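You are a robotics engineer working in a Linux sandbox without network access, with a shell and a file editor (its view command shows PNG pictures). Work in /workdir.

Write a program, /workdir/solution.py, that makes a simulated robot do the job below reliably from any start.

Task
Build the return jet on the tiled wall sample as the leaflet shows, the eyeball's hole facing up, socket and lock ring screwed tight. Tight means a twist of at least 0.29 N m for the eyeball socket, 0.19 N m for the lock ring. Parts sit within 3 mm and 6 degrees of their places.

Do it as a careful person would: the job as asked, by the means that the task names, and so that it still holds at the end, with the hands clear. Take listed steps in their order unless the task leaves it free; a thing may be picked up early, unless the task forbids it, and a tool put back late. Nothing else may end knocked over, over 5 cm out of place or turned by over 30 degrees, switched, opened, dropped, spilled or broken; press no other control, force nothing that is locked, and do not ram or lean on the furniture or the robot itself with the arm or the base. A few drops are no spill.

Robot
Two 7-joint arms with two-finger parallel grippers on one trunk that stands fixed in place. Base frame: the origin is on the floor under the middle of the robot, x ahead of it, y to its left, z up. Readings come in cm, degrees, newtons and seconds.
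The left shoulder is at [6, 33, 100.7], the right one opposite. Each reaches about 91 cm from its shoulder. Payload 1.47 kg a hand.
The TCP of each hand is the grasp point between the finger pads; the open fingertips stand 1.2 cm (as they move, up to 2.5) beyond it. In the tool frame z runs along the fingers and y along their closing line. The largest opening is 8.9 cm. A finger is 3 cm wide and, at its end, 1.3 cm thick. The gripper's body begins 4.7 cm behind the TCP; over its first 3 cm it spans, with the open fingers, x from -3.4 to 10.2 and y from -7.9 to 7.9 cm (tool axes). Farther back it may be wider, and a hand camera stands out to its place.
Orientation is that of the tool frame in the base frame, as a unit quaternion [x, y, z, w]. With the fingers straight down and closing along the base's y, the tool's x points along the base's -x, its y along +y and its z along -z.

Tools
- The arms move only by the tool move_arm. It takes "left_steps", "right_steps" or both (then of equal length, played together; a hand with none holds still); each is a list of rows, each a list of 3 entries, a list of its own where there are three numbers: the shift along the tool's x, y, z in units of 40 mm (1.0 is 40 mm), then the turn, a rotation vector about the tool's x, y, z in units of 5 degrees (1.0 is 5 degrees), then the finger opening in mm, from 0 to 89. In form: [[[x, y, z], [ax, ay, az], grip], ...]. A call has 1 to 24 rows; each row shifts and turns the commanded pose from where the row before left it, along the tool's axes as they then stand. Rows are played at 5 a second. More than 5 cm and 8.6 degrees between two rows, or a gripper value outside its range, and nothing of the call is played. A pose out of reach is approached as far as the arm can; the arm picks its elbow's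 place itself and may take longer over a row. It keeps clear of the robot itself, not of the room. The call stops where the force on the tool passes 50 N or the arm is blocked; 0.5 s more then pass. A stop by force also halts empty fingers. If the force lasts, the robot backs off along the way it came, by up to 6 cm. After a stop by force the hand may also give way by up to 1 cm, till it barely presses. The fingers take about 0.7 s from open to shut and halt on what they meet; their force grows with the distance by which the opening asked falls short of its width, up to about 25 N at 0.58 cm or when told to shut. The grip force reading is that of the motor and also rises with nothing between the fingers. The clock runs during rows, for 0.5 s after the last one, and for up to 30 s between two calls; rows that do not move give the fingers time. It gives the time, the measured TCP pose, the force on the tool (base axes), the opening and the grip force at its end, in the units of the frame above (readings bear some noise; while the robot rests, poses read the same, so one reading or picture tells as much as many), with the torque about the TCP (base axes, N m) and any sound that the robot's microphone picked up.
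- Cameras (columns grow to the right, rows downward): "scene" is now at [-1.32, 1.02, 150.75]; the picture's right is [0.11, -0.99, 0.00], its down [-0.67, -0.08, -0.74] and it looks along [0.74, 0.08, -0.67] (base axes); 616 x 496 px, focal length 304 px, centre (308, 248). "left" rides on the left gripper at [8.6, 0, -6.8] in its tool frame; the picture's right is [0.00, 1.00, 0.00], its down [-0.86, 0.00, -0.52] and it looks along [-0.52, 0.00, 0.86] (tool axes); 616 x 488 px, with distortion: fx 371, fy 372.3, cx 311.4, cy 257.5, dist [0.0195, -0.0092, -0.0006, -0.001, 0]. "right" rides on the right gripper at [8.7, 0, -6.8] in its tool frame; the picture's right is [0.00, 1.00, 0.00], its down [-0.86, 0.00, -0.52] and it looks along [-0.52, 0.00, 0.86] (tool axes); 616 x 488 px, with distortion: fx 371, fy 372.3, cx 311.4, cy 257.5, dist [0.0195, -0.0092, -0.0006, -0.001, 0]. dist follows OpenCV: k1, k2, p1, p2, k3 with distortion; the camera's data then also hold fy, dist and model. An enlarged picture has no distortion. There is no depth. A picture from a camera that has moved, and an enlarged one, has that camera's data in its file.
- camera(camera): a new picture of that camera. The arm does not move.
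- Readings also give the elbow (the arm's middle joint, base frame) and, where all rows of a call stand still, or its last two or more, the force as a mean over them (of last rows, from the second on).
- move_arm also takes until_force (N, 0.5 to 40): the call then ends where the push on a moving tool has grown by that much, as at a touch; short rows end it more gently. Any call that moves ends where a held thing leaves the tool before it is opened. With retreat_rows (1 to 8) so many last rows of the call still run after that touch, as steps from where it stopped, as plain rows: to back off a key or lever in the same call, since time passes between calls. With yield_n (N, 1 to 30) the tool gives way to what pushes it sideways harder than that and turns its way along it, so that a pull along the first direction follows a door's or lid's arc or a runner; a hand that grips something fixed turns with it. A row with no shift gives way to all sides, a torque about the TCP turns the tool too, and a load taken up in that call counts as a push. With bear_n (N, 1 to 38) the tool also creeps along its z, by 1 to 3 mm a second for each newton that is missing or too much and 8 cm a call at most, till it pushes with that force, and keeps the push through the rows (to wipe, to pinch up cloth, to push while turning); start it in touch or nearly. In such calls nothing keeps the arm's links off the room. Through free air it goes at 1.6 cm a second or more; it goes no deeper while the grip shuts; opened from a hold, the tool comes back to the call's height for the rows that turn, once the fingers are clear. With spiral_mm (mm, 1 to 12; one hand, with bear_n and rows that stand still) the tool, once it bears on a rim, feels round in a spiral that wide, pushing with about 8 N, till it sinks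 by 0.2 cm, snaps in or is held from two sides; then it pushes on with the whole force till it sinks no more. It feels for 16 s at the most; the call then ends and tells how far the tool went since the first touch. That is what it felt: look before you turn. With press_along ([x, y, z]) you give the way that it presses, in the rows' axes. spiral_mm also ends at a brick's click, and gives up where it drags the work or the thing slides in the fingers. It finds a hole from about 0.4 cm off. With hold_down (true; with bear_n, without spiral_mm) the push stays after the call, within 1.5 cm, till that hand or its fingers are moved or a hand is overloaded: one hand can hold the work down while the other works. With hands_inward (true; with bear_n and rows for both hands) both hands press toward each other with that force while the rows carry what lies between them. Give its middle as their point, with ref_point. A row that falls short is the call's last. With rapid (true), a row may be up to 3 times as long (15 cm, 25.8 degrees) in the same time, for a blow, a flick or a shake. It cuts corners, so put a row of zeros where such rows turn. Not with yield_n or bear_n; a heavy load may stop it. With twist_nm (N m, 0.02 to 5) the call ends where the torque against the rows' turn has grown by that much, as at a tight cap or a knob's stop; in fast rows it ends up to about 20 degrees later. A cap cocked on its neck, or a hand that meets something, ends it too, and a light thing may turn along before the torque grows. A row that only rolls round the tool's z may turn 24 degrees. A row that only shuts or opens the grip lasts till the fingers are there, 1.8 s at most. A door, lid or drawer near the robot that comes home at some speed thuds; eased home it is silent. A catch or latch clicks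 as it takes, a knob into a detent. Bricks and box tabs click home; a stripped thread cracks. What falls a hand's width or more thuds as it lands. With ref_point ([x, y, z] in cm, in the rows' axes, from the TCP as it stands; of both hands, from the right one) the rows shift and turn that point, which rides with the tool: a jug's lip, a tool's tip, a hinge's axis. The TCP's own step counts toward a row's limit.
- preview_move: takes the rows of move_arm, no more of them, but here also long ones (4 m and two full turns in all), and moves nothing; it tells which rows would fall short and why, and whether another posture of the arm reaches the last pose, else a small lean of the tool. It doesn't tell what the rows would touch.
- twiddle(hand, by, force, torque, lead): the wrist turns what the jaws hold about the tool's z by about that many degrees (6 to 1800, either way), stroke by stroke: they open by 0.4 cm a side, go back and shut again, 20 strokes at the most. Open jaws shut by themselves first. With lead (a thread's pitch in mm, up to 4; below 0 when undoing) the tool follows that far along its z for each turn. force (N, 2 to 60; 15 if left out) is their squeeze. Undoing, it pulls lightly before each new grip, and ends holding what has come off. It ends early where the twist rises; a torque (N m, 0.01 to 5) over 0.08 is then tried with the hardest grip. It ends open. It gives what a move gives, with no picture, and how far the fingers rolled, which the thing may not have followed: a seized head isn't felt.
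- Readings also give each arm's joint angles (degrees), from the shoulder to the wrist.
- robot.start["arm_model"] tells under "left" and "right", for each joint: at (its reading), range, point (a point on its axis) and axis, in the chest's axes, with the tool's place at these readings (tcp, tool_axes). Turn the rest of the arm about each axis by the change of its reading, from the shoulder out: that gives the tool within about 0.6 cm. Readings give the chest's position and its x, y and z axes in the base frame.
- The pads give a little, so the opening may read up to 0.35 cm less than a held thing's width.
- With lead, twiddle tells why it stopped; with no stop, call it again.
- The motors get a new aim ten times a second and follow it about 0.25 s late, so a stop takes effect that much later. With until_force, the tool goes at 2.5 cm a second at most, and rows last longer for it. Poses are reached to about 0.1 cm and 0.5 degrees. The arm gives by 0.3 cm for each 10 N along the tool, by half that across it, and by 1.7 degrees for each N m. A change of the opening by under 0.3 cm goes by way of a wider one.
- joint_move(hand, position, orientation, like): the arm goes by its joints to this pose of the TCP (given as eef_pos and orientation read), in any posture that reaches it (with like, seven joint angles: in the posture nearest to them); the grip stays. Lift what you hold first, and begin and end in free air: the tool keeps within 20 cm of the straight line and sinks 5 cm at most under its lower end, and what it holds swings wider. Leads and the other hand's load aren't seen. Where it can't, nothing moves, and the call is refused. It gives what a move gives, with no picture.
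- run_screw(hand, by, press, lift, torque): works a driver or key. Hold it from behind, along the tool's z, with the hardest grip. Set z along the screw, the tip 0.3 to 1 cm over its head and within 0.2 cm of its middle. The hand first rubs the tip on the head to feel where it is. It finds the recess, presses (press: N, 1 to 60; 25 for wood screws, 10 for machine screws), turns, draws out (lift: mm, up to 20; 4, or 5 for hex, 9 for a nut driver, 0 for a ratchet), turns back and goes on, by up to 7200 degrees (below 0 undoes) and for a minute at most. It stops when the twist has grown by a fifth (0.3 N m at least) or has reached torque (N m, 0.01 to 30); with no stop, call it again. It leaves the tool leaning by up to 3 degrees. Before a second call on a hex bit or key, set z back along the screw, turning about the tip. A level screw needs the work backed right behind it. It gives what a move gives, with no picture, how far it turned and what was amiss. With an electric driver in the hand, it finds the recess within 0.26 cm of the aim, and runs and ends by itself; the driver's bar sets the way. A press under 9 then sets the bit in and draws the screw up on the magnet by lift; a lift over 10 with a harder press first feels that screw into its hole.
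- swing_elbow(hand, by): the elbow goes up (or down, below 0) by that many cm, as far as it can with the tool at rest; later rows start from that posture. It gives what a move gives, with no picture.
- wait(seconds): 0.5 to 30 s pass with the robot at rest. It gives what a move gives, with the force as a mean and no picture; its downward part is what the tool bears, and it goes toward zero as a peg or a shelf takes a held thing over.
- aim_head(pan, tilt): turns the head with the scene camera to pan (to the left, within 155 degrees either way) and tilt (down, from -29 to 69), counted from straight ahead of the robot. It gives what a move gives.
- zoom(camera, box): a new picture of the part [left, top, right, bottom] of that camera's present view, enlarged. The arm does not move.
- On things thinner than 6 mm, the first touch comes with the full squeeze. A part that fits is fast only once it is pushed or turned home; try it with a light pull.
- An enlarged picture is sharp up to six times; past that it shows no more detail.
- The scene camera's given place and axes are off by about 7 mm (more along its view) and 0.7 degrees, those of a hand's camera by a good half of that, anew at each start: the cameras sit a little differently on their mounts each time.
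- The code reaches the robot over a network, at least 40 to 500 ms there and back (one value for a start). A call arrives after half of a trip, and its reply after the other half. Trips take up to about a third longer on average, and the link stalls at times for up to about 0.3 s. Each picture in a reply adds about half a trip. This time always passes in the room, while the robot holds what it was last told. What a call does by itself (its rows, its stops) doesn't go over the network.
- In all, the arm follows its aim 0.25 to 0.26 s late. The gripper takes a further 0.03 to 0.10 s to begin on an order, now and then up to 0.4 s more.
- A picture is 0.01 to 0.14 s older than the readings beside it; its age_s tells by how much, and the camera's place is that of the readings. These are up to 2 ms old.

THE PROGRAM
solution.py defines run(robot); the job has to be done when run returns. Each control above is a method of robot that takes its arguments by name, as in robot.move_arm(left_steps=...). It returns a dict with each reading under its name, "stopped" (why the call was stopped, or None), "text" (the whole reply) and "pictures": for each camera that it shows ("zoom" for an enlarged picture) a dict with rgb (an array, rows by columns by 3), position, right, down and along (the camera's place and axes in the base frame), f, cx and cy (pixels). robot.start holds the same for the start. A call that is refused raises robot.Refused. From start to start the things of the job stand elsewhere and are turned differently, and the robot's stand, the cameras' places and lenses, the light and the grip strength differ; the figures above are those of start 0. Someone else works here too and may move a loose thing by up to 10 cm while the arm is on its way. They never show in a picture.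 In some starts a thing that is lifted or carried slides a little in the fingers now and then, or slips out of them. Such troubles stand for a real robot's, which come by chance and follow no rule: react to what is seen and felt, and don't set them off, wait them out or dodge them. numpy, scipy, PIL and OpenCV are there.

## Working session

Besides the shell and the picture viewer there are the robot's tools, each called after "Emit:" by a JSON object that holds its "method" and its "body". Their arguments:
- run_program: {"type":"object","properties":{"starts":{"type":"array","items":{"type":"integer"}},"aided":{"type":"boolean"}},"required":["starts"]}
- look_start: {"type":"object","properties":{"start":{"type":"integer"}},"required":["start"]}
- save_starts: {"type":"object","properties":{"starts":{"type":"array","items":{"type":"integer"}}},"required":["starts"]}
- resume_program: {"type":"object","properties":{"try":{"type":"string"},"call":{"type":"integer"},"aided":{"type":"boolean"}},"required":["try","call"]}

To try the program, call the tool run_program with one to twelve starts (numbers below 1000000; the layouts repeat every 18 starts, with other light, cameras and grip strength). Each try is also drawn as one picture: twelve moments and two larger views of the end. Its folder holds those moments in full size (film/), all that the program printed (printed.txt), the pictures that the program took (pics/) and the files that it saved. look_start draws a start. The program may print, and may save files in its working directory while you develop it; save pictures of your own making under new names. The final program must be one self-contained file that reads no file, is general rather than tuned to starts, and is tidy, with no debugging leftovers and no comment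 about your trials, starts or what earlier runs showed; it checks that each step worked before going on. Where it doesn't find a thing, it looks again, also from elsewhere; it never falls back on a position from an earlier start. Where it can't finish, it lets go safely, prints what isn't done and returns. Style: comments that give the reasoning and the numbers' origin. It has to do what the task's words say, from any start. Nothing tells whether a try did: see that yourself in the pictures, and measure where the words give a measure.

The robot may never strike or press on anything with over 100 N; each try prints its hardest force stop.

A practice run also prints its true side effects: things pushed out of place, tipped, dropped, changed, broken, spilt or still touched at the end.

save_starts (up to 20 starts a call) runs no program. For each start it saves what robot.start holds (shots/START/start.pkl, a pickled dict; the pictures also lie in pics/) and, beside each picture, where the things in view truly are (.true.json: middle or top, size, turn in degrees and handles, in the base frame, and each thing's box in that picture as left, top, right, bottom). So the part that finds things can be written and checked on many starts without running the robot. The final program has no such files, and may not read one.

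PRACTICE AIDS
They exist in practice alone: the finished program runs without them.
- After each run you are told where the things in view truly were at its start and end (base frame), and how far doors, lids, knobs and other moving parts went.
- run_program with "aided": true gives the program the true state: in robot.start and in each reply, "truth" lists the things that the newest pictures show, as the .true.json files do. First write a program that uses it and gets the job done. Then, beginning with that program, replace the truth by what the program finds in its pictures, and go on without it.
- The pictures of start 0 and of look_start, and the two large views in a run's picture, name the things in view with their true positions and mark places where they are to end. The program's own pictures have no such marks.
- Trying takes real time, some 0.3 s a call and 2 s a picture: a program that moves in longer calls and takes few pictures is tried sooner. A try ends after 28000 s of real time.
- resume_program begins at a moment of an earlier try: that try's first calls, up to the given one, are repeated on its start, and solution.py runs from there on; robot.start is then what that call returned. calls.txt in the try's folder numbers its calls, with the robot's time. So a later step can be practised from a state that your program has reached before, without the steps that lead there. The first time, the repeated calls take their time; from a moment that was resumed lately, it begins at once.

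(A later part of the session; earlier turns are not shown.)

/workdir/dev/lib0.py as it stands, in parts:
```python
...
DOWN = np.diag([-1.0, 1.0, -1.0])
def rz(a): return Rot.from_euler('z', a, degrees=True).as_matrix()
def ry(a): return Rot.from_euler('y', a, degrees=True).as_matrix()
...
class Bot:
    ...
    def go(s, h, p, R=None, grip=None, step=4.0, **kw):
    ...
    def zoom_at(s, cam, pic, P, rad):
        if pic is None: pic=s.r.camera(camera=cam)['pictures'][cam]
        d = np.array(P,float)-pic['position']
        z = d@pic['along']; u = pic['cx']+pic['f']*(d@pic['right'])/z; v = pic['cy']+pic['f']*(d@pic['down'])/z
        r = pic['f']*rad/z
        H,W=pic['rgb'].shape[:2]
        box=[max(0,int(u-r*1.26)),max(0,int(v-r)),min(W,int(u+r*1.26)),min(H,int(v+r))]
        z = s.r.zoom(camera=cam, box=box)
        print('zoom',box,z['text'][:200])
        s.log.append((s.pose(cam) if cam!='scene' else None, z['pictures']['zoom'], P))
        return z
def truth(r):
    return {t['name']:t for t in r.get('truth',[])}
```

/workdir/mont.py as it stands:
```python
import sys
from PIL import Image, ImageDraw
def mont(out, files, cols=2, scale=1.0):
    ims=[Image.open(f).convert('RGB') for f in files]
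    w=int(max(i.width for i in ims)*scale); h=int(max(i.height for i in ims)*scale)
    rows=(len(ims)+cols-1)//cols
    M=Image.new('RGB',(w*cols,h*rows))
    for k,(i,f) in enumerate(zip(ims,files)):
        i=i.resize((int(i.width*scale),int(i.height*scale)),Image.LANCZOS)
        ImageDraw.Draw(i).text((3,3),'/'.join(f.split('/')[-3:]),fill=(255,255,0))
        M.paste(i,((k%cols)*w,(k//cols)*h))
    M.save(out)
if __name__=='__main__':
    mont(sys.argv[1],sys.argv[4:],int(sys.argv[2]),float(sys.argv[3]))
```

View /workdir/runs/004_start0/film.png

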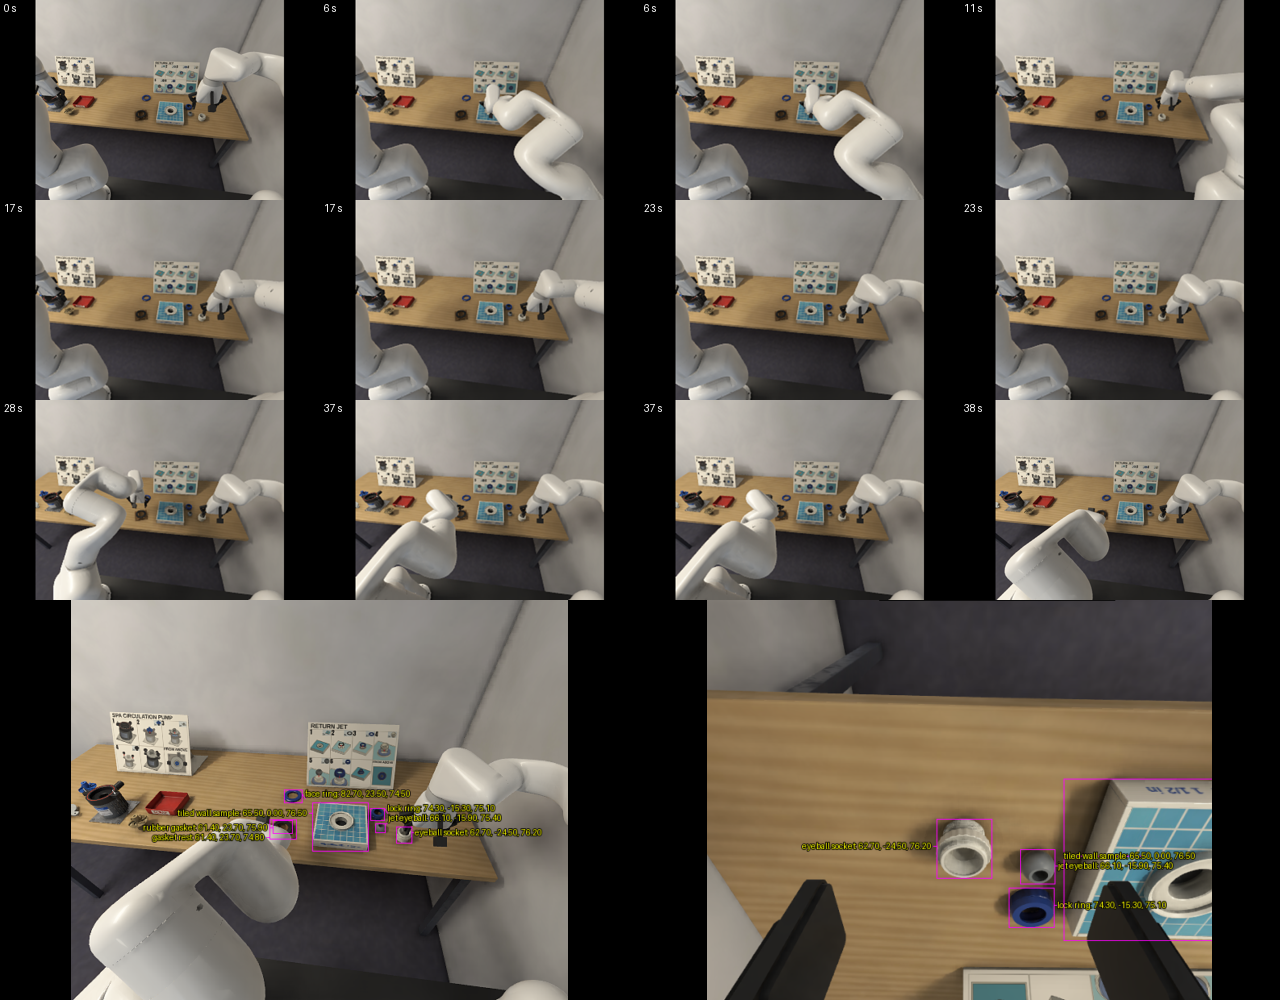

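View /workdir/tmp/a.png

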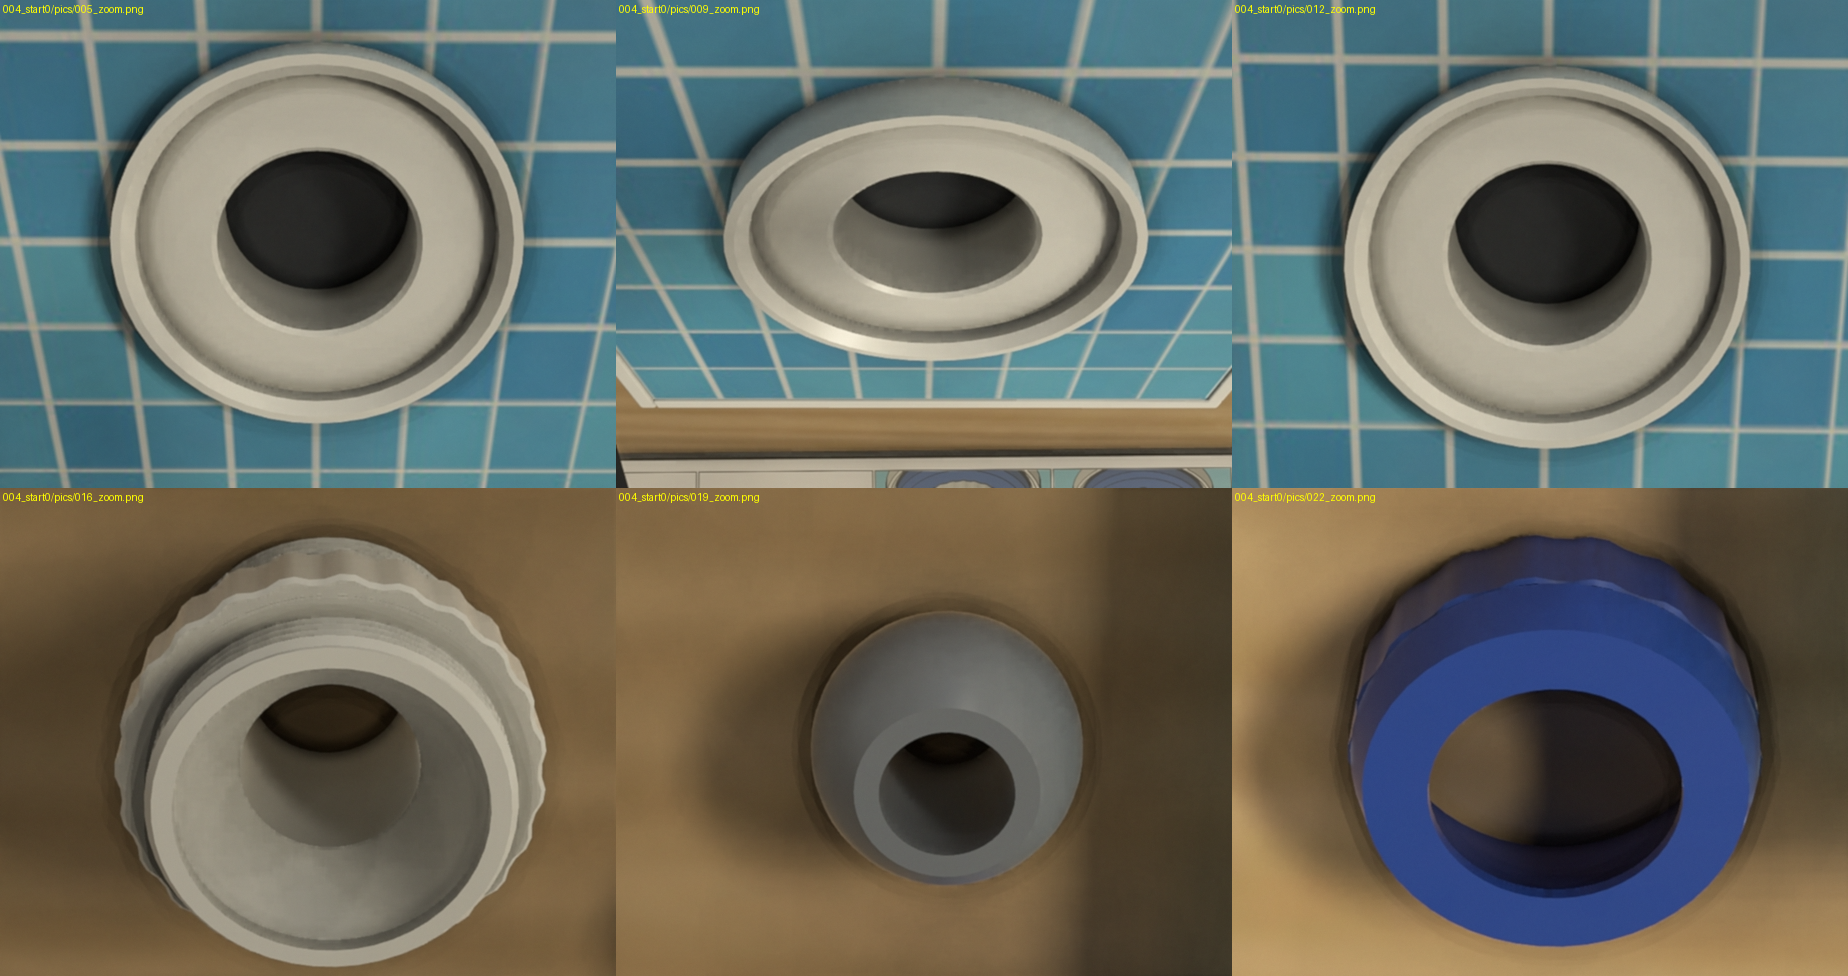

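View /workdir/tmp/b.png

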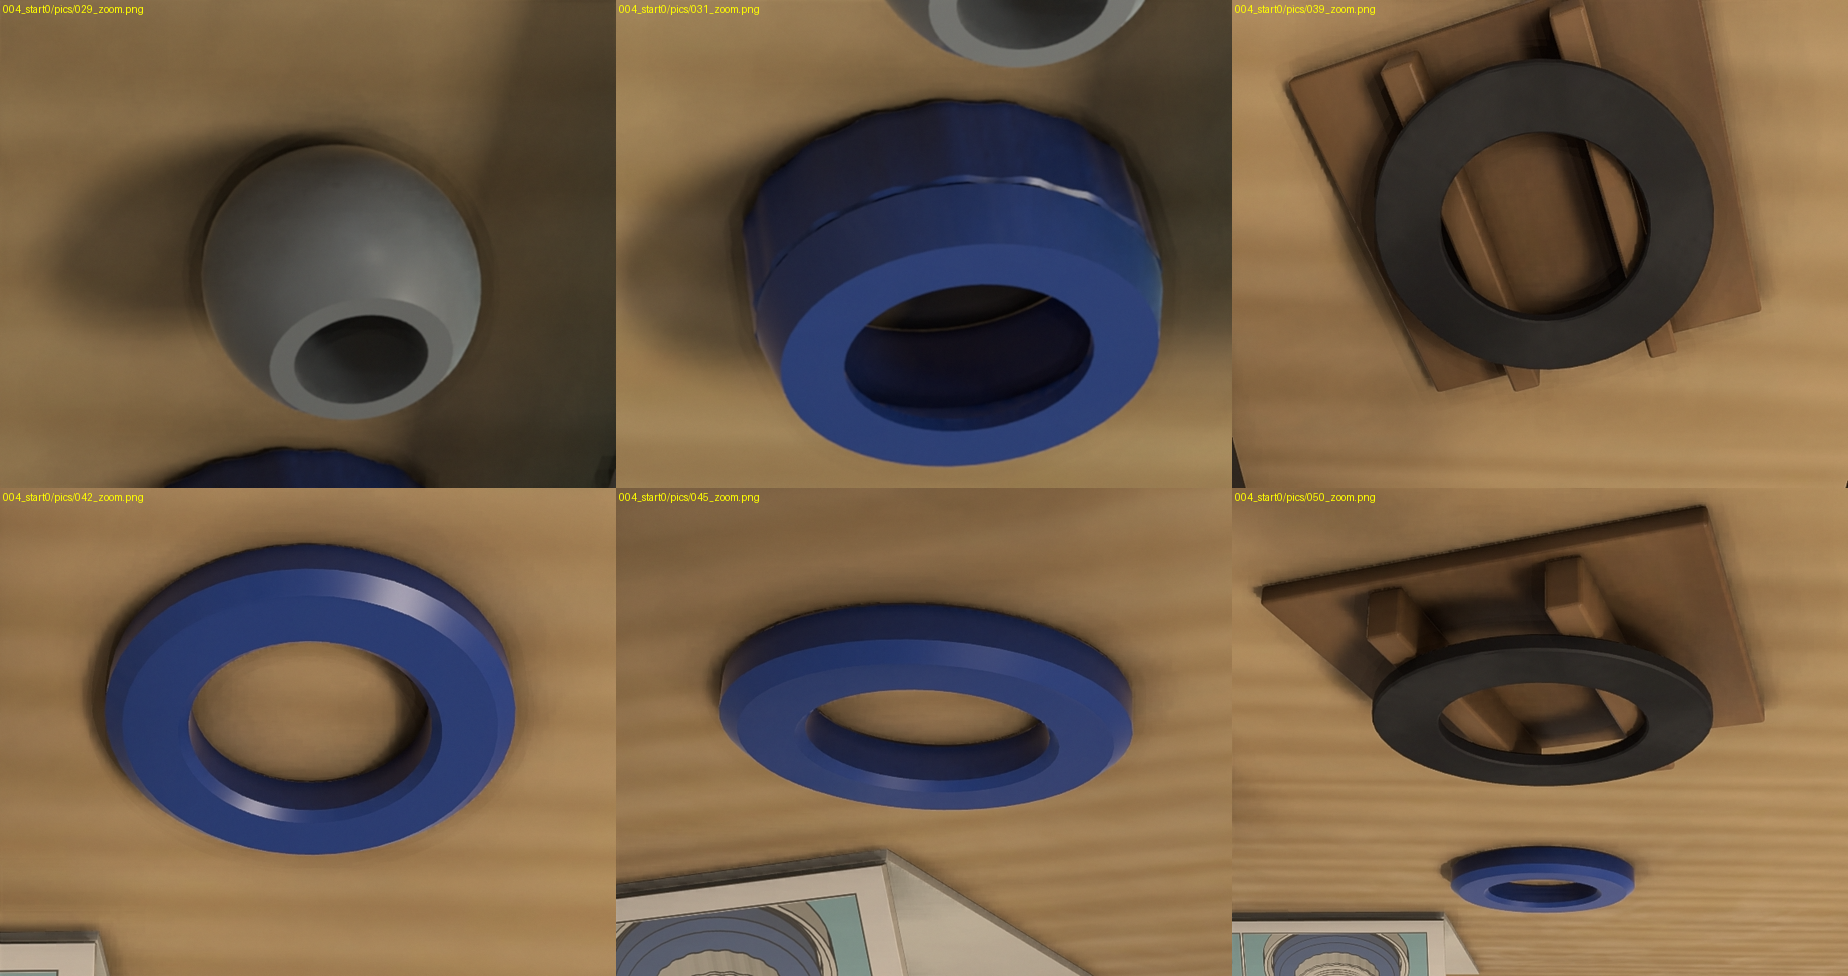

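```bash
cd /workdir; python3 - <<'EOF'
import pickle, numpy as np
for i in range(18):
    s=pickle.load(open(f'shots/{i}/start.pkl','rb'))
    p=s['pictures']
    print(i,s['left_joint angles'],s['right_joint angles'],s['left_orientation'],s['right_orientation'],s['right_elbow'], p['left']['f'],p['right']['f'],p['scene']['f'],p['left']['rgb'].shape, np.round(p['left']['position']-s['left_eef_pos'],1))
print(p['left'].keys())
import scipy, cv2, sys; print(scipy.__version__, cv2.__version__, np.__version__, sys.version)
EOF
python3 -c "import matplotlib; print(matplotlib.__version__)"; python3 mont.py tmp/a.png 2 1 shots/4/pics/000_right.png shots/4/pics/000_left.png shots/14/pics/000_right.png shots/2/pics/000_right.png
```

```text
0 [-28.8, 7.5, -14.1, 97.3, 1.9, 75.4, 136.8] [85.2, -23.0, -50.0, 113.4, -17.6, 82.2, -139.9] [0.0, 1.0, 0.0, 0.0] [0.0, 1.0, 0.0, 0.001] [9.28, -41.68, 128.92] 371.0 371.0 304.5 (488, 616, 3) [-8.7  0.   6.7]
1 [38.7, -16.7, -15.0, 126.3, -4.5, 69.9, -154.1] [63.9, -30.1, -25.1, 120.3, -12.3, 87.5, -137.6] [0.0, 1.0, 0.0, 0.0] [0.0, 1.0, 0.0, 0.0] [3.31, -43.55, 128.69] 371.0 371.0 273.5 (488, 616, 3) [-8.6 -0.1  6.7]
2 [-26.6, 7.5, -15.3, 96.0, 2.0, 76.8, 137.7] [81.8, -26.8, -50.2, 124.4, -21.1, 74.5, -139.3] [0.0, 1.0, 0.0, 0.0] [0.0, 1.0, 0.0, 0.0] [8.43, -43.71, 128.38] 371.0 371.0 239.8 (488, 616, 3) [-8.8  0.   6.7]
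3 [96.5, -24.5, -71.0, 116.7, -24.2, 73.1, -145.4] [81.6, -29.0, -46.4, 114.5, -20.6, 86.7, -139.6] [0.0, 1.0, 0.0, 0.001] [0.0, 1.0, 0.0, 0.0] [8.27, -44.66, 127.92] 371.0 371.0 257.7 (488, 616, 3) [-8.7  0.1  6.7]
4 [36.6, -22.8, -15.0, 117.9, -5.8, 84.3, -156.7] [85.5, -22.5, -50.3, 113.6, -17.4, 81.6, -139.9] [0.0, 1.0, 0.0, 0.0] [0.0, 1.0, 0.0, 0.001] [9.28, -41.56, 128.9] 371.0 371.0 246.2 (488, 616, 3) [-8.7 -0.1  6.7]
5 [44.8, -11.6, -16.8, 112.8, -3.4, 78.4, -151.0] [66.5, -33.2, -39.1, 127.4, -20.5, 80.2, -144.1] [0.0, 1.0, 0.0, 0.0] [0.0, 1.0, 0.0, 0.0] [3.93, -45.73, 127.61] 371.0 371.0 279.2 (488, 616, 3) [-8.7  0.   6.7]
6 [39.0, -17.9, -15.1, 121.8, -4.8, 75.6, -154.2] [65.8, -34.6, -38.0, 125.9, -20.7, 83.1, -144.3] [0.0, 1.0, 0.0, 0.0] [0.0, 1.0, 0.0, 0.0] [3.57, -46.26, 127.08] 371.0 371.0 319.4 (488, 616, 3) [-8.7  0.1  6.7]
7 [38.9, -18.4, -15.3, 123.0, -5.0, 74.9, -154.4] [65.8, -34.3, -38.1, 126.2, -20.6, 82.5, -144.3] [0.0, 1.0, 0.0, 0.0] [0.0, 1.0, 0.0, 0.001] [3.69, -46.52, 127.26] 371.0 371.0 317.6 (488, 616, 3) [-8.7 -0.1  6.7]
8 [38.8, -17.7, -14.6, 118.8, -4.5, 78.4, -154.2] [76.2, -37.2, -42.0, 118.6, -23.9, 90.8, -139.8] [0.0, 1.0, 0.0, 0.0] [0.0, 1.0, 0.0, 0.0] [5.88, -48.05, 126.5] 371.0 371.0 291.5 (488, 616, 3) [-8.6 -0.1  6.8]
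9 [93.0, -27.0, -68.7, 119.4, -26.4, 72.9, -145.0] [83.1, -27.6, -48.7, 117.7, -20.6, 81.8, -139.1] [0.0, 1.0, 0.0, 0.001] [0.0, 1.0, 0.0, 0.001] [8.85, -43.82, 128.36] 371.0 371.0 305.8 (488, 616, 3) [-8.7 -0.   6.7]
10 [39.7, -14.4, -13.8, 115.5, -3.5, 78.5, -153.0] [73.1, -27.3, -55.2, 126.0, -23.4, 71.9, -151.3] [0.0, 1.0, 0.0, 0.0] [0.0, 1.0, 0.0, 0.0] [6.97, -44.85, 127.97] 371.0 371.0 248.5 (488, 616, 3) [-8.8 -0.   6.7]
11 [39.8, -11.9, -13.3, 121.3, -2.9, 70.3, -152.2] [80.3, -31.0, -48.2, 124.2, -23.1, 78.6, -138.8] [0.0, 1.0, 0.0, 0.0] [0.0, 1.0, 0.0, 0.0] [7.71, -45.62, 127.77] 371.0 371.0 308.1 (488, 616, 3) [-8.6 -0.   6.7]
12 [53.7, -11.1, -24.3, 111.8, -4.6, 78.4, -149.3] [68.7, -17.6, -56.3, 114.8, -15.1, 75.7, -162.5] [0.0, 1.0, 0.0, 0.0] [0.0, 1.0, 0.0, 0.0] [7.81, -40.5, 129.48] 371.0 371.0 266.6 (488, 616, 3) [-8.6  0.1  6.7]
13 [43.8, -17.2, -7.0, 117.5, -2.1, 79.6, -142.5] [73.8, -22.8, -58.9, 121.3, -20.4, 72.0, -156.5] [0.0, 1.0, 0.0, 0.0] [0.0, 1.0, 0.0, 0.0] [7.77, -43.02, 128.78] 371.0 371.0 258.6 (488, 616, 3) [-8.7  0.1  6.7]
14 [39.4, -12.2, -13.6, 124.6, -3.1, 67.3, -152.7] [65.8, -30.5, -39.1, 128.4, -19.2, 76.9, -144.7] [0.0, 1.0, 0.0, 0.0] [0.0, 1.0, 0.0, 0.0] [4.46, -44.69, 128.06] 371.0 371.0 316.9 (488, 616, 3) [-8.7  0.   6.7]
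15 [40.6, -7.5, -11.8, 118.3, -1.6, 69.1, -150.5] [83.6, -26.0, -48.4, 114.3, -19.3, 83.9, -139.6] [0.0, 1.0, 0.0, 0.0] [0.0, 1.0, 0.0, 0.001] [8.69, -43.22, 128.53] 371.0 371.0 308.9 (488, 616, 3) [-8.8 -0.1  6.7]
16 [61.0, -24.4, -22.3, 116.7, -9.0, 86.1, -138.9] [79.9, -31.9, -48.8, 126.5, -24.1, 77.0, -138.5] [0.0, 1.0, 0.0, 0.0] [0.0, 1.0, 0.0, 0.0] [7.72, -46.0, 127.64] 371.0 371.0 283.1 (488, 616, 3) [-8.6 -0.1  6.7]
17 [-36.5, 8.0, -3.4, 103.2, 0.5, 68.8, 140.0] [81.0, -32.2, -48.4, 123.7, -23.9, 79.9, -138.1] [0.0, 1.0, 0.0, 0.0] [0.0, 1.0, 0.0, 0.001] [7.81, -46.13, 127.28] 371.0 371.0 264.6 (488, 616, 3) [-8.7 -0.1  6.7]
dict_keys(['position', 'right', 'down', 'along', 'f', 'cx', 'cy', 'fy', 'dist', 'model', 'age_s', 'rgb'])
1.16.1 4.12.0 2.3.5 3.13.15 (main, Aug  5 2026, 12:25:43) [GCC 15.3.0]Traceback (most recent call last):
  File "<string>", line 1, in <module>
    import matplotlib; print(matplotlib.__version__)
    ^^^^^^^^^^^^^^^^^
ModuleNotFoundError: No module named 'matplotlib'
```

View /workdir/tmp/a.png

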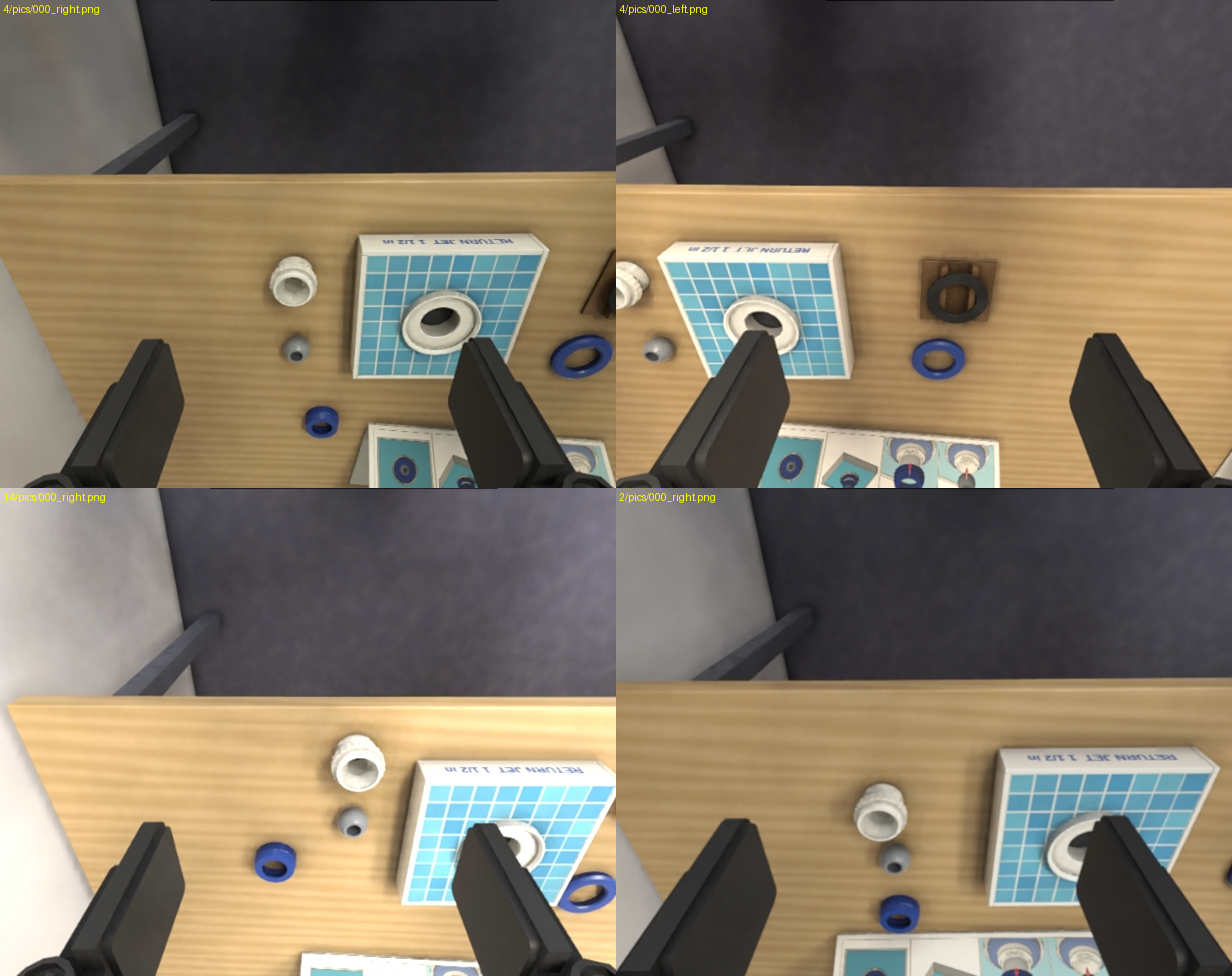

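```bash
cd /workdir; cat >> dev/lib0.py <<'EOF'
from scipy.optimize import least_squares
SH={'left':np.array([6,33.]),'right':np.array([6,-33.])}
def fk(m,q):
    R=np.eye(3); t=np.zeros(3)
    for a,p,q0,qi in zip(m['axis'],m['point'],m['at'],q):
        a=np.array(a)/np.linalg.norm(a); p=np.array(p)
        Ri=Rot.from_rotvec(a*np.radians(qi-q0)).as_matrix()
        t=t+R@(p-Ri@p); R=R@Ri
    return R@np.array(m['tcp'])+t+[0,0,100.7], R@np.array(m['tool_axes']).T
def radial(h,p,roll=0,tilt=0):
    az=np.degrees(np.arctan2(p[1]-SH[h][1],p[0]-SH[h][0]))
    return rz(az)@ry(-tilt)@rz(180-roll)@DOWN
def like(h,p,roll):
    az=np.degrees(np.arctan2(p[1]-SH[h][1],p[0]-SH[h][0]))
    sg=1 if h=='right' else -1
    return [sg*az,25,0,95,0,60,sg*roll]
def show(r,h,tag=''):
    print(tag,h,r[h+'_eef_pos'],r[h+'_orientation'],'F',r[h+'_wrist_force'],'T',r[h+'_ft_torque'],'gap',r[h+'_finger_gap'],r[h+'_grip_force'],'q',r[h+'_joint angles'],'el',r[h+'_elbow'],r['stopped'],'t',r['time'])
def jm(b,h,p,roll=0,tilt=0):
    R=radial(h,p,roll,tilt)
    b.last=b.r.joint_move(hand=h,position=list(map(float,p)),orientation=Rot.from_matrix(R).as_quat().tolist(),like=like(h,p,roll))
    show(b.last,h,'jm')
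def extra(r):
    keep=[l for l in r['text'].split('\n') if not l.startswith(('time','left_','right_','chest','head','right joints','left joints'))]
    return ' | '.join(keep)
EOF
cat > dev/e2.py <<'EOF'
def run(robot):
    b=Bot(robot); T=truth(robot.start); F=[65.5,0,79]
    h='right'
    jm(b,h,[58,-20,100],0)
    for i in range(3):
        b.last=robot.move_arm(right_steps=[[[0,0,0],[0,0,0],89]]); show(b.last,h,'still')
    for i in range(4):
        b.last=robot.move_arm(right_steps=[[[0.05/4,0,0],[0,0,0],89]]); show(b.last,h,'0.5mm')
    # finger depth
    P=np.array([62,-37,80.])
    b.go(h,P,radial(h,P,0)); b.go(h,P,radial(h,P,0))
    for g in (89,84,57,38,0):
        b.go(h,[P[0],P[1],77.5],radial(h,P,0),grip=g)
        b.last=robot.move_arm(right_steps=[[[0,0,0],[0,0,0],g]]*4)
        b.last=robot.move_arm(right_steps=[[[0,0,0.1/4],[0,0,0],g]]*24,until_force=3); show(b.last,h,'touch %d'%g); print(extra(b.last))
        b.last=robot.wait(seconds=0.6); show(b.last,h,'wait')
    b.go(h,[P[0],P[1],90],radial(h,P,0),grip=89)
    for p,roll,tilt in [([65.5,0,88],0,0),([65.5,0,88],-80,0),([65.5,0,88],-160,0),([63,-1.5,88],-160,25),([65.5,0,88],80,0),([62,-2,90],0,25),([65.5,0,85],0,0)]:
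        b.go(h,p,radial(h,p,roll,tilt)); b.zoom_at(h,None,F,6)
    for n in ['jet eyeball','lock ring','eyeball socket']:
        c=np.array(T[n]['centre'])
        for roll,tilt,back in [(0,25,4),(-90,0,3),(-165,30,8)]:
            d=np.r_[c[:2]-SH[h],0]; d/=np.linalg.norm(d)
            p=np.array([c[0],c[1],86])-d*back
            b.go(h,p,radial(h,p,roll,tilt)); b.zoom_at(h,None,c,3.7)
    p=[55,-25,100]; b.go(h,p,radial(h,p,-90))
    h='left'
    jm(b,h,[58,20,100],0)
    for p,roll,tilt in [([65.5,0,88],0,0),([65.5,0,88],-80,0),([65.5,0,88],-160,0),([63,1.5,88],-160,25),([65.5,0,88],80,0),([62,2,90],0,25)]:
        b.go(h,p,radial(h,p,roll,tilt)); b.zoom_at(h,None,F,6)
    for n in ['rubber gasket','face ring']:
        c=np.array(T[n]['centre'])
        for roll,tilt,back in [(0,25,0),(-90,0,0),(-165,30,6)]:
            d=np.r_[c[:2]-SH[h],0]; d/=np.linalg.norm(d)
            p=np.array([c[0],c[1],84])-d*back
            b.go(h,p,radial(h,p,roll,tilt)); b.zoom_at(h,None,c,5.5)
    pickle.dump(b.log,open('log.pkl','wb'))
EOF
sed -i "s/        print('zoom',box,z\['text'\]\[:200\])//" dev/lib0.py
cat dev/lib0.py dev/e2.py > solution.py
```

```text
(no output)
```

Emit:
{"method": "run_program", "body": {"starts": [7], "aided": true}}

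```text
start 7: the program crashed; ended at 160 s after 102 calls; force stops 0; side effects: none; picture: runs/005_start7/film.png
truly, at the start (base frame, cm): rubber gasket middle [58.6, 20.0, 75.9], turned -114.0 degrees; face ring middle [71.1, 24.8, 74.5], turned -86.0 degrees; jet eyeball middle [73.0, -15.7, 75.4], turned -84.0 degrees; eyeball socket middle [57.8, -22.1, 76.2], turned -103.0 degrees; lock ring middle [74.2, -24.5, 75.1], turned -125.0 degrees; gasket rest middle [58.6, 20.0, 74.8], turned -114.0 degrees; tiled wall sample middle [65.5, 0.0, 76.5], turned -90.0 degrees
truly, at the end (base frame, cm): rubber gasket middle [58.6, 20.0, 75.9], turned -114.0 degrees; face ring middle [71.1, 24.8, 74.5], turned -86.0 degrees; jet eyeball middle [73.0, -15.7, 75.4], turned -84.0 degrees; eyeball socket middle [57.8, -22.1, 76.2], turned -103.0 degrees; lock ring middle [74.2, -24.5, 75.1], turned -125.0 degrees; tiled wall sample middle [65.5, 0.0, 76.5], turned -90.0 degrees; gasket rest middle [58.6, 20.0, 74.8], turned -114.0 degrees; leaflet middle [101.5, 5.1, 87.3], turned -77.0 degrees
n row 3 (right hand): the arm was blocked (upper arm on something outside); the commanded pose is now the measured one t 127.1
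go right [ 55 -25 100] -> [ 54.93 -24.95 100.11] ang err 0.19 F [-0.3, -0.2, 0.5] T [0.01, 0.01, 0.0] gap 8.87 0.0 q [-53.9, 73.5, 113.5, 100.9, -68.4, 108.7, -45.2] None t 130.1
jm left [57.97, 19.94, 99.98] [0.993, -0.121, -0.001, -0.001] F [1.1, -0.5, 0.2] T [-0.01, 0.03, 0.0] gap 8.87 0.1 q [7.4, 11.8, 7.4, 97.0, -1.7, 71.4, 1.3] el [16.84, 30.61, 128.25] None t 134.3
go left [65.5  0.  88. ] -> [6.556e+01 7.000e-02 8.814e+01] ang err 0.33 F [-0.6, -0.1, 0.4] T [-0.01, 0.02, -0.01] gap 8.87 0.1 q [20.9, 49.3, 14.7, 59.6, -12.0, 72.2, 5.2] None t 136.7
go left [65.5  0.  88. ] -> [ 6.537e+01 -2.000e-02  8.801e+01] ang err 0.26 F [-0.3, 0.3, -0.2] T [0.0, -0.03, 0.01] gap 8.87 0.1 q [28.6, 48.3, 0.7, 60.3, -0.4, 71.3, 80.1] None t 141.1
go left [65.5  0.  88. ] -> [ 6.557e+01 -4.000e-02  8.800e+01] ang err 0.26 F [-0.1, -0.2, 0.0] T [-0.05, -0.08, -0.03] gap 8.87 0.1 q [36.1, 49.9, -13.3, 58.5, 10.7, 72.8, 155.3] None t 145.6
go left [63.   1.5 88. ] -> [62.93  1.42 87.91] ang err 0.27 F [0.9, -0.6, 0.4] T [0.02, 0.0, 0.02] gap 8.87 0.1 q [41.9, 26.5, -13.5, 107.1, 13.4, 22.3, 150.6] None t 148.7
go left [65.5  0.  88. ] -> [64.04  1.1  87.99] ang err 71.69 F [-0.2, -0.5, -0.5] T [0.03, -0.01, 0.01] gap 8.87 0.1 q [81.7, 86.3, -99.2, 87.3, 89.7, 82.8, 175.0] None t 153.1
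go left [62  2 90] -> [64.05  0.98 88.04] ang err 151.28 F [1.2, -0.5, 0.4] T [0.01, -0.03, -0.03] gap 8.87 0.2 q [81.6, 87.1, -100.0, 87.0, 90.2, 83.5, 175.7] None t 156.1
go left [58.6 20.  84. ] -> [64.    1.05 87.98] ang err 165.23 F [-0.4, -0.5, -0.3] T [0.01, 0.04, 0.0] gap 8.87 0.1 q [81.6, 86.9, -99.8, 87.3, 90.5, 83.5, 175.4] None t 158.4
Traceback (most recent call last):
  File "solution.py", line 108, in run
    b.go(h,p,radial(h,p,roll,tilt)); b.zoom_at(h,None,c,5.5)
                                     ~~~~~~~~~^^^^^^^^^^^^^^
  File "solution.py", line 42, in zoom_at
    z = s.r.zoom(camera=cam, box=box)
Refused: 638 is not a number from 0 to 616
```

```bash
cd /workdir; head -52 runs/005_start7/printed.txt | cut -c1-300
```

```text
jm right [57.97, -20.01, 100.04] [0.993, 0.121, 0.001, 0.002] F [-0.1, 0.2, -0.5] T [-0.04, -0.03, 0.0] gap 8.87 0.1 q [5.9, 11.7, 9.1, 97.2, -2.1, 71.2, 1.5] el [16.98, -31.06, 128.14] None t 3.9
still right [57.97, -20.01, 100.04] [0.993, 0.122, 0.001, 0.002] F [0.3, -0.3, -0.3] T [-0.01, -0.02, -0.01] gap 8.87 0.0 q [5.9, 11.6, 9.1, 97.2, -2.1, 71.2, 1.5] el [16.74, -30.88, 128.59] None t 5.0
still right [57.97, -20.01, 100.04] [0.993, 0.122, 0.001, 0.002] F [-0.9, -0.2, -0.8] T [0.0, 0.0, 0.0] gap 8.87 0.0 q [5.9, 11.6, 9.1, 97.2, -2.1, 71.2, 1.5] el [16.88, -30.86, 128.19] None t 6.1
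still right [57.97, -20.01, 100.04] [0.993, 0.122, 0.001, 0.002] F [-1.0, 0.4, -0.3] T [-0.02, 0.0, -0.01] gap 8.87 0.1 q [5.9, 11.6, 9.1, 97.2, -2.1, 71.2, 1.5] el [16.88, -30.86, 128.19] None t 7.2
0.5mm right [58.05, -19.91, 100.0] [0.993, 0.122, 0.001, 0.002] F [0.5, -0.2, 0.9] T [0.0, -0.05, 0.02] gap 8.87 0.0 q [6.0, 11.9, 9.1, 97.0, -2.2, 71.2, 1.6] el [17.07, -31.03, 128.16] None t 8.5
0.5mm right [58.05, -19.92, 100.01] [0.993, 0.122, 0.001, 0.002] F [-0.4, -0.4, -0.5] T [-0.02, 0.02, 0.04] gap 8.87 0.1 q [6.0, 11.9, 9.1, 96.9, -2.2, 71.2, 1.6] el [17.07, -31.03, 128.16] None t 9.6
0.5mm right [58.16, -19.95, 99.98] [0.993, 0.122, 0.001, 0.002] F [0.3, 0.0, 0.5] T [0.03, -0.02, -0.05] gap 8.87 0.1 q [6.0, 12.1, 9.1, 96.7, -2.2, 71.3, 1.5] el [17.25, -31.36, 128.17] None t 10.7
0.5mm right [58.15, -19.95, 100.0] [0.993, 0.122, 0.001, 0.002] F [0.0, -0.5, -1.1] T [-0.01, 0.0, -0.04] gap 8.87 0.0 q [6.0, 12.1, 9.1, 96.7, -2.2, 71.3, 1.5] el [17.08, -30.94, 128.25] None t 11.8
go right [ 62. -37.  80.] -> [ 61.99 -36.93  80.17] ang err 0.41 F [0.5, -0.4, -0.1] T [0.02, 0.0, 0.0] gap 8.87 0.1 q [-6.4, 29.5, 2.7, 105.6, -1.7, 45.3, 1.0] None t 14.9
go right [ 62. -37.  80.] -> [ 62.07 -37.06  79.91] ang err 0.37 F [-0.2, 0.7, 0.7] T [-0.06, 0.01, -0.02] gap 8.87 0.1 q [-6.5, 29.6, 2.5, 106.0, -1.7, 44.2, 1.3] None t 16.8
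go right [ 62.  -37.   77.5] -> [ 62.   -36.94  77.61] ang err 0.32 F [0.9, 0.4, 0.6] T [0.01, 0.0, 0.0] gap 8.87 0.0 q [-6.4, 32.2, 2.5, 106.1, -1.9, 41.9, 1.1] None t 17.9
touch 89 right [61.94, -36.94, 75.24] [0.999, -0.034, -0.002, 0.0] F [-0.1, -0.4, -0.3] T [0.01, -0.02, -0.01] gap 8.87 0.5 q [-6.2, 34.9, 2.3, 106.3, -2.0, 39.1, 1.2] el [26.95, -35.35, 121.78] stopped in row 24 (right hand): the force on the tool changed by as much as was asked; the commanded pose
stopped in row 24 (right hand): the force on the tool changed by as much as was asked; the commanded pose now lies on the row's line, as far along as the tool got
wait right [61.95, -36.94, 75.24] [0.999, -0.034, -0.002, -0.001] F [-0.5, 0.2, -0.6] T [0.01, 0.03, -0.02] gap 8.87 0.2 q [-6.2, 34.9, 2.3, 106.3, -2.0, 39.1, 1.2] el [26.95, -35.35, 121.78] None t 27.0
go right [ 62.  -37.   77.5] -> [ 61.89 -36.98  77.4 ] ang err 0.39 F [0.1, -0.5, 0.6] T [0.0, 0.03, 0.05] gap 8.35 0.0 q [-6.3, 32.0, 2.4, 107.0, -1.9, 40.8, 1.1] None t 28.2
touch 84 right [61.98, -37.02, 75.43] [0.999, -0.034, 0.002, 0.0] F [-0.2, 0.3, -0.2] T [-0.02, 0.03, 0.0] gap 8.35 0.2 q [-6.2, 34.5, 2.3, 106.7, -2.0, 38.6, 1.2] el [26.97, -35.15, 122.04] stopped in row 23 (right hand): the force on the tool changed by as much as was asked; the commanded pose now
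stopped in row 23 (right hand): the force on the tool changed by as much as was asked; the commanded pose now lies on the row's line, as far along as the tool got
wait right [61.98, -37.02, 75.43] [0.999, -0.034, 0.003, 0.0] F [-0.9, 0.4, 1.9] T [0.0, 0.02, -0.03] gap 8.35 0.2 q [-6.2, 34.5, 2.3, 106.7, -2.0, 38.6, 1.2] el [26.97, -35.15, 122.04] None t 37.0
go right [ 62.  -37.   77.5] -> [ 62.04 -36.89  77.48] ang err 0.44 F [0.0, -0.1, 0.0] T [-0.02, 0.0, -0.03] gap 5.7 0.0 q [-6.0, 32.5, 2.3, 105.9, -1.8, 42.0, 1.6] None t 38.6
touch 57 right [62.01, -37.01, 76.15] [0.999, -0.038, -0.003, 0.0] F [-1.0, -0.6, 0.8] T [-0.02, -0.03, -0.04] gap 5.71 0.1 q [-6.1, 33.9, 2.2, 106.0, -1.8, 40.4, 1.6] el [26.54, -35.19, 122.2] stopped in row 16 (right hand): the force on the tool changed by as much as was asked; the commanded pose 
stopped in row 16 (right hand): the force on the tool changed by as much as was asked; the commanded pose now lies on the row's line, as far along as the tool got
wait right [62.02, -37.01, 76.15] [0.999, -0.038, -0.003, 0.0] F [0.0, -0.4, 0.3] T [-0.02, -0.01, 0.02] gap 5.71 0.2 q [-6.1, 33.9, 2.2, 106.0, -1.9, 40.4, 1.6] el [26.54, -35.19, 122.2] None t 46.0
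go right [ 62.  -37.   77.5] -> [ 62.02 -37.01  77.46] ang err 0.30 F [-0.4, -0.3, 0.3] T [-0.01, 0.02, 0.0] gap 3.82 0.0 q [-6.2, 32.2, 2.3, 106.4, -1.9, 41.2, 1.1] None t 47.6
touch 38 right [61.95, -36.97, 76.42] [0.999, -0.034, 0.002, 0.0] F [-0.1, 0.2, -0.4] T [0.01, 0.0, -0.01] gap 3.82 0.2 q [-6.1, 33.3, 2.2, 106.7, -1.9, 39.9, 1.1] el [26.36, -34.89, 122.54] stopped in row 13 (right hand): the force on the tool changed by as much as was asked; the commanded pose now
stopped in row 13 (right hand): the force on the tool changed by as much as was asked; the commanded pose now lies on the row's line, as far along as the tool got
wait right [61.95, -36.97, 76.42] [0.999, -0.034, 0.002, 0.0] F [-0.6, -0.2, -0.1] T [-0.02, 0.01, -0.01] gap 3.82 0.0 q [-6.1, 33.2, 2.2, 106.7, -1.9, 39.9, 1.1] el [26.36, -34.89, 122.54] None t 54.2
go right [ 62.  -37.   77.5] -> [ 62.01 -36.98  77.53] ang err 0.29 F [0.5, -1.2, 0.5] T [-0.01, 0.0, 0.02] gap 0.04 21.3 q [-6.1, 32.1, 2.2, 106.4, -1.8, 41.4, 1.5] None t 55.9
touch 0 right [62.1, -36.99, 76.44] [0.999, -0.038, 0.001, 0.0] F [-0.1, -0.2, -0.6] T [0.0, -0.01, 0.02] gap 0.04 21.1 q [-6.0, 33.6, 2.1, 106.2, -1.8, 40.3, 1.6] el [26.36, -34.79, 122.2] stopped in row 14 (right hand): the force on the tool changed by as much as was asked; the commanded pose now 
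stopped in row 14 (right hand): the force on the tool changed by as much as was asked; the commanded pose now lies on the row's line, as far along as the tool got
wait right [62.1, -36.99, 76.44] [0.999, -0.038, 0.001, 0.0] F [0.1, 0.7, -0.6] T [0.01, 0.02, 0.04] gap 0.04 21.1 q [-6.0, 33.6, 2.1, 106.2, -1.8, 40.2, 1.6] el [26.36, -34.79, 122.2] None t 62.8
go right [ 62. -37.  90.] -> [ 62.   -36.69  90.09] ang err 0.19 F [1.0, -0.7, 0.7] T [-0.02, -0.02, -0.02] gap 8.87 0.1 q [-6.0, 20.9, 2.6, 100.9, -1.1, 58.2, 0.9] None t 64.7
go right [65.5  0.  88. ] -> [65.8  -0.29 87.66] ang err 0.32 F [-0.1, -0.4, -0.4] T [-0.02, -0.01, 0.02] gap 8.87 0.1 q [21.8, 50.1, 12.8, 58.7, -10.5, 72.4, 4.6] None t 68.3
go right [65.5  0.  88. ] -> [ 6.529e+01 -7.000e-02  8.812e+01] ang err 0.05 F [-1.0, 1.1, -1.0] T [-0.01, -0.01, 0.03] gap 8.87 0.0 q [14.9, 50.6, 25.8, 60.2, -20.6, 73.3, -70.8] None t 73.4
go right [65.5  0.  88. ] -> [65.52  0.12 88.1 ] ang err 0.16 F [0.1, -0.1, 0.2] T [0.0, 0.0, 0.01] gap 8.87 0.1 q [9.8, 54.3, 37.6, 58.0, -30.7, 76.2, -147.2] None t 77.7
go right [63.  -1.5 88. ] -> [62.92 -1.59 87.94] ang err 0.07 F [0.0, -0.7, -0.3] T [0.0, 0.0, 0.03] gap 8.87 0.0 q [-8.0, 33.0, 40.7, 105.0, -41.1, 28.7, -132.6] None t 80.7
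go right [65.5  0.  88. ] -> [63.9  -0.88 87.97] ang err 71.54 F [-0.2, 0.4, 0.3] T [-0.05, -0.03, -0.03] gap 8.87 0.0 q [-24.4, 83.3, 96.1, 87.2, -86.0, 79.7, -175.6] None t 84.2
go right [62 -2 90] -> [63.95 -0.91 87.93] ang err 151.69 F [-0.6, 0.3, -0.5] T [-0.02, -0.01, 0.0] gap 8.87 0.0 q [-24.3, 83.1, 95.9, 87.1, -86.0, 79.7, -175.4] None t 86.5
go right [65.5  0.  85. ] -> [63.95 -0.91 87.93] ang err 150.35 F [0.1, 0.4, 0.7] T [0.0, -0.03, -0.01] gap 8.87 0.3 q [-24.3, 83.1, 95.9, 87.1, -86.0, 79.7, -175.4] None t 88.9
go right [ 69.13 -16.7   86.  ] -> [63.95 -0.91 87.93] ang err 138.25 F [-0.7, -0.4, -0.2] T [0.0, 0.01, -0.02] gap 8.87 0.0 q [-24.3, 83.1, 95.9, 87.1, -86.0, 79.7, -175.4] None t 91.2
go right [ 70.1  -16.45  86.  ] -> [ 70.13 -16.45  85.95] ang err 0.17 F [0.8, -0.8, -0.1] T [-0.01, -0.01, 0.0] gap 8.87 0.1 q [-22.8, 78.2, 89.3, 65.6, -79.1, 94.3, -61.5] None t 96.8
go right [ 65.25 -17.7   86.  ] -> [ 65.17 -17.7   86.05] ang err 0.14 F [0.2, 0.3, -0.3] T [0.04, -0.01, -0.01] gap 8.87 0.0 q [-54.6, 79.9, 90.7, 114.8, -103.3, 66.2, -114.0] None t 100.9
go right [ 70.23 -24.99  86.  ] -> [ 70.36 -24.92  85.97] ang err 0.32 F [0.2, 0.2, 0.6] T [-0.02, 0.0, -0.01] gap 8.87 0.0 q [-52.1, 92.5, 99.4, 102.5, -107.4, 81.3, 43.1] None t 107.4
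go right [ 71.22 -24.87  86.  ] -> [ 71.14 -24.95  86.06] ang err 0.32 F [0.2, -0.8, 0.9] T [0.01, 0.01, 0.01] gap 8.87 0.1 q [-31.5, 84.5, 98.9, 68.1, -88.3, 100.1, -60.2] None t 112.0
go right [ 66.26 -25.49  86.  ] -> [ 67.31 -23.86  85.98] ang err 17.26 F [-0.2, 0.5, 0.3] T [-0.05, 0.01, 0.01] gap 8.87 0.1 q [-53.6, 85.7, 96.0, 108.0, -103.9, 81.2, -99.9] stopped in row 10 (right hand): the arm was blocked (upper arm on something outside); the commanded pose is now the measured
go right [ 53.89 -22.92  86.  ] -> [ 64.68 -21.32  85.79] ang err 119.71 F [0.3, -1.1, 0.0] T [-0.01, -0.01, 0.01] gap 8.87 0.1 q [-53.3, 86.0, 96.8, 112.1, -103.0, 83.0, -71.0] stopped in row 5 (right hand): the arm was blocked (upper arm on something outside); the commanded pose is now the measure
go right [ 54.86 -22.72  86.  ] -> [ 54.8  -22.38  85.96] ang err 0.49 F [0.1, 0.0, -0.6] T [0.03, 0.02, 0.0] gap 8.87 0.2 q [-55.0, 84.9, 101.4, 112.7, -80.7, 98.4, -43.5] None t 123.8
go right [ 49.97 -23.75  86.  ] -> [ 54.28 -20.71  85.77] ang err 73.32 F [0.2, -0.2, 0.3] T [-0.01, 0.0, -0.01] gap 8.87 0.0 q [-53.4, 84.2, 101.0, 114.5, -82.4, 97.8, -46.0] stopped in row 3 (right hand): the arm was blocked (upper arm on something outside); the commanded pose is now the measured 
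go right [ 55 -25 100] -> [ 54.93 -24.95 100.11] ang err 0.19 F [-0.3, -0.2, 0.5] T [0.01, 0.01, 0.0] gap 8.87 0.0 q [-53.9, 73.5, 113.5, 100.9, -68.4, 108.7, -45.2] None t 130.1
jm left [57.97, 19.94, 99.98] [0.993, -0.121, -0.001, -0.001] F [1.1, -0.5, 0.2] T [-0.01, 0.03, 0.0] gap 8.87 0.1 q [7.4, 11.8, 7.4, 97.0, -1.7, 71.4, 1.3] el [16.84, 30.61, 128.25] None t 134.3
go left [65.5  0.  88. ] -> [6.556e+01 7.000e-02 8.814e+01] ang err 0.33 F [-0.6, -0.1, 0.4] T [-0.01, 0.02, -0.01] gap 8.87 0.1 q [20.9, 49.3, 14.7, 59.6, -12.0, 72.2, 5.2] None t 136.7
go left [65.5  0.  88. ] -> [ 6.537e+01 -2.000e-02  8.801e+01] ang err 0.26 F [-0.3, 0.3, -0.2] T [0.0, -0.03, 0.01] gap 8.87 0.1 q [28.6, 48.3, 0.7, 60.3, -0.4, 71.3, 80.1] None t 141.1
go left [65.5  0.  88. ] -> [ 6.557e+01 -4.000e-02  8.800e+01] ang err 0.26 F [-0.1, -0.2, 0.0] T [-0.05, -0.08, -0.03] gap 8.87 0.1 q [36.1, 49.9, -13.3, 58.5, 10.7, 72.8, 155.3] None t 145.6
```

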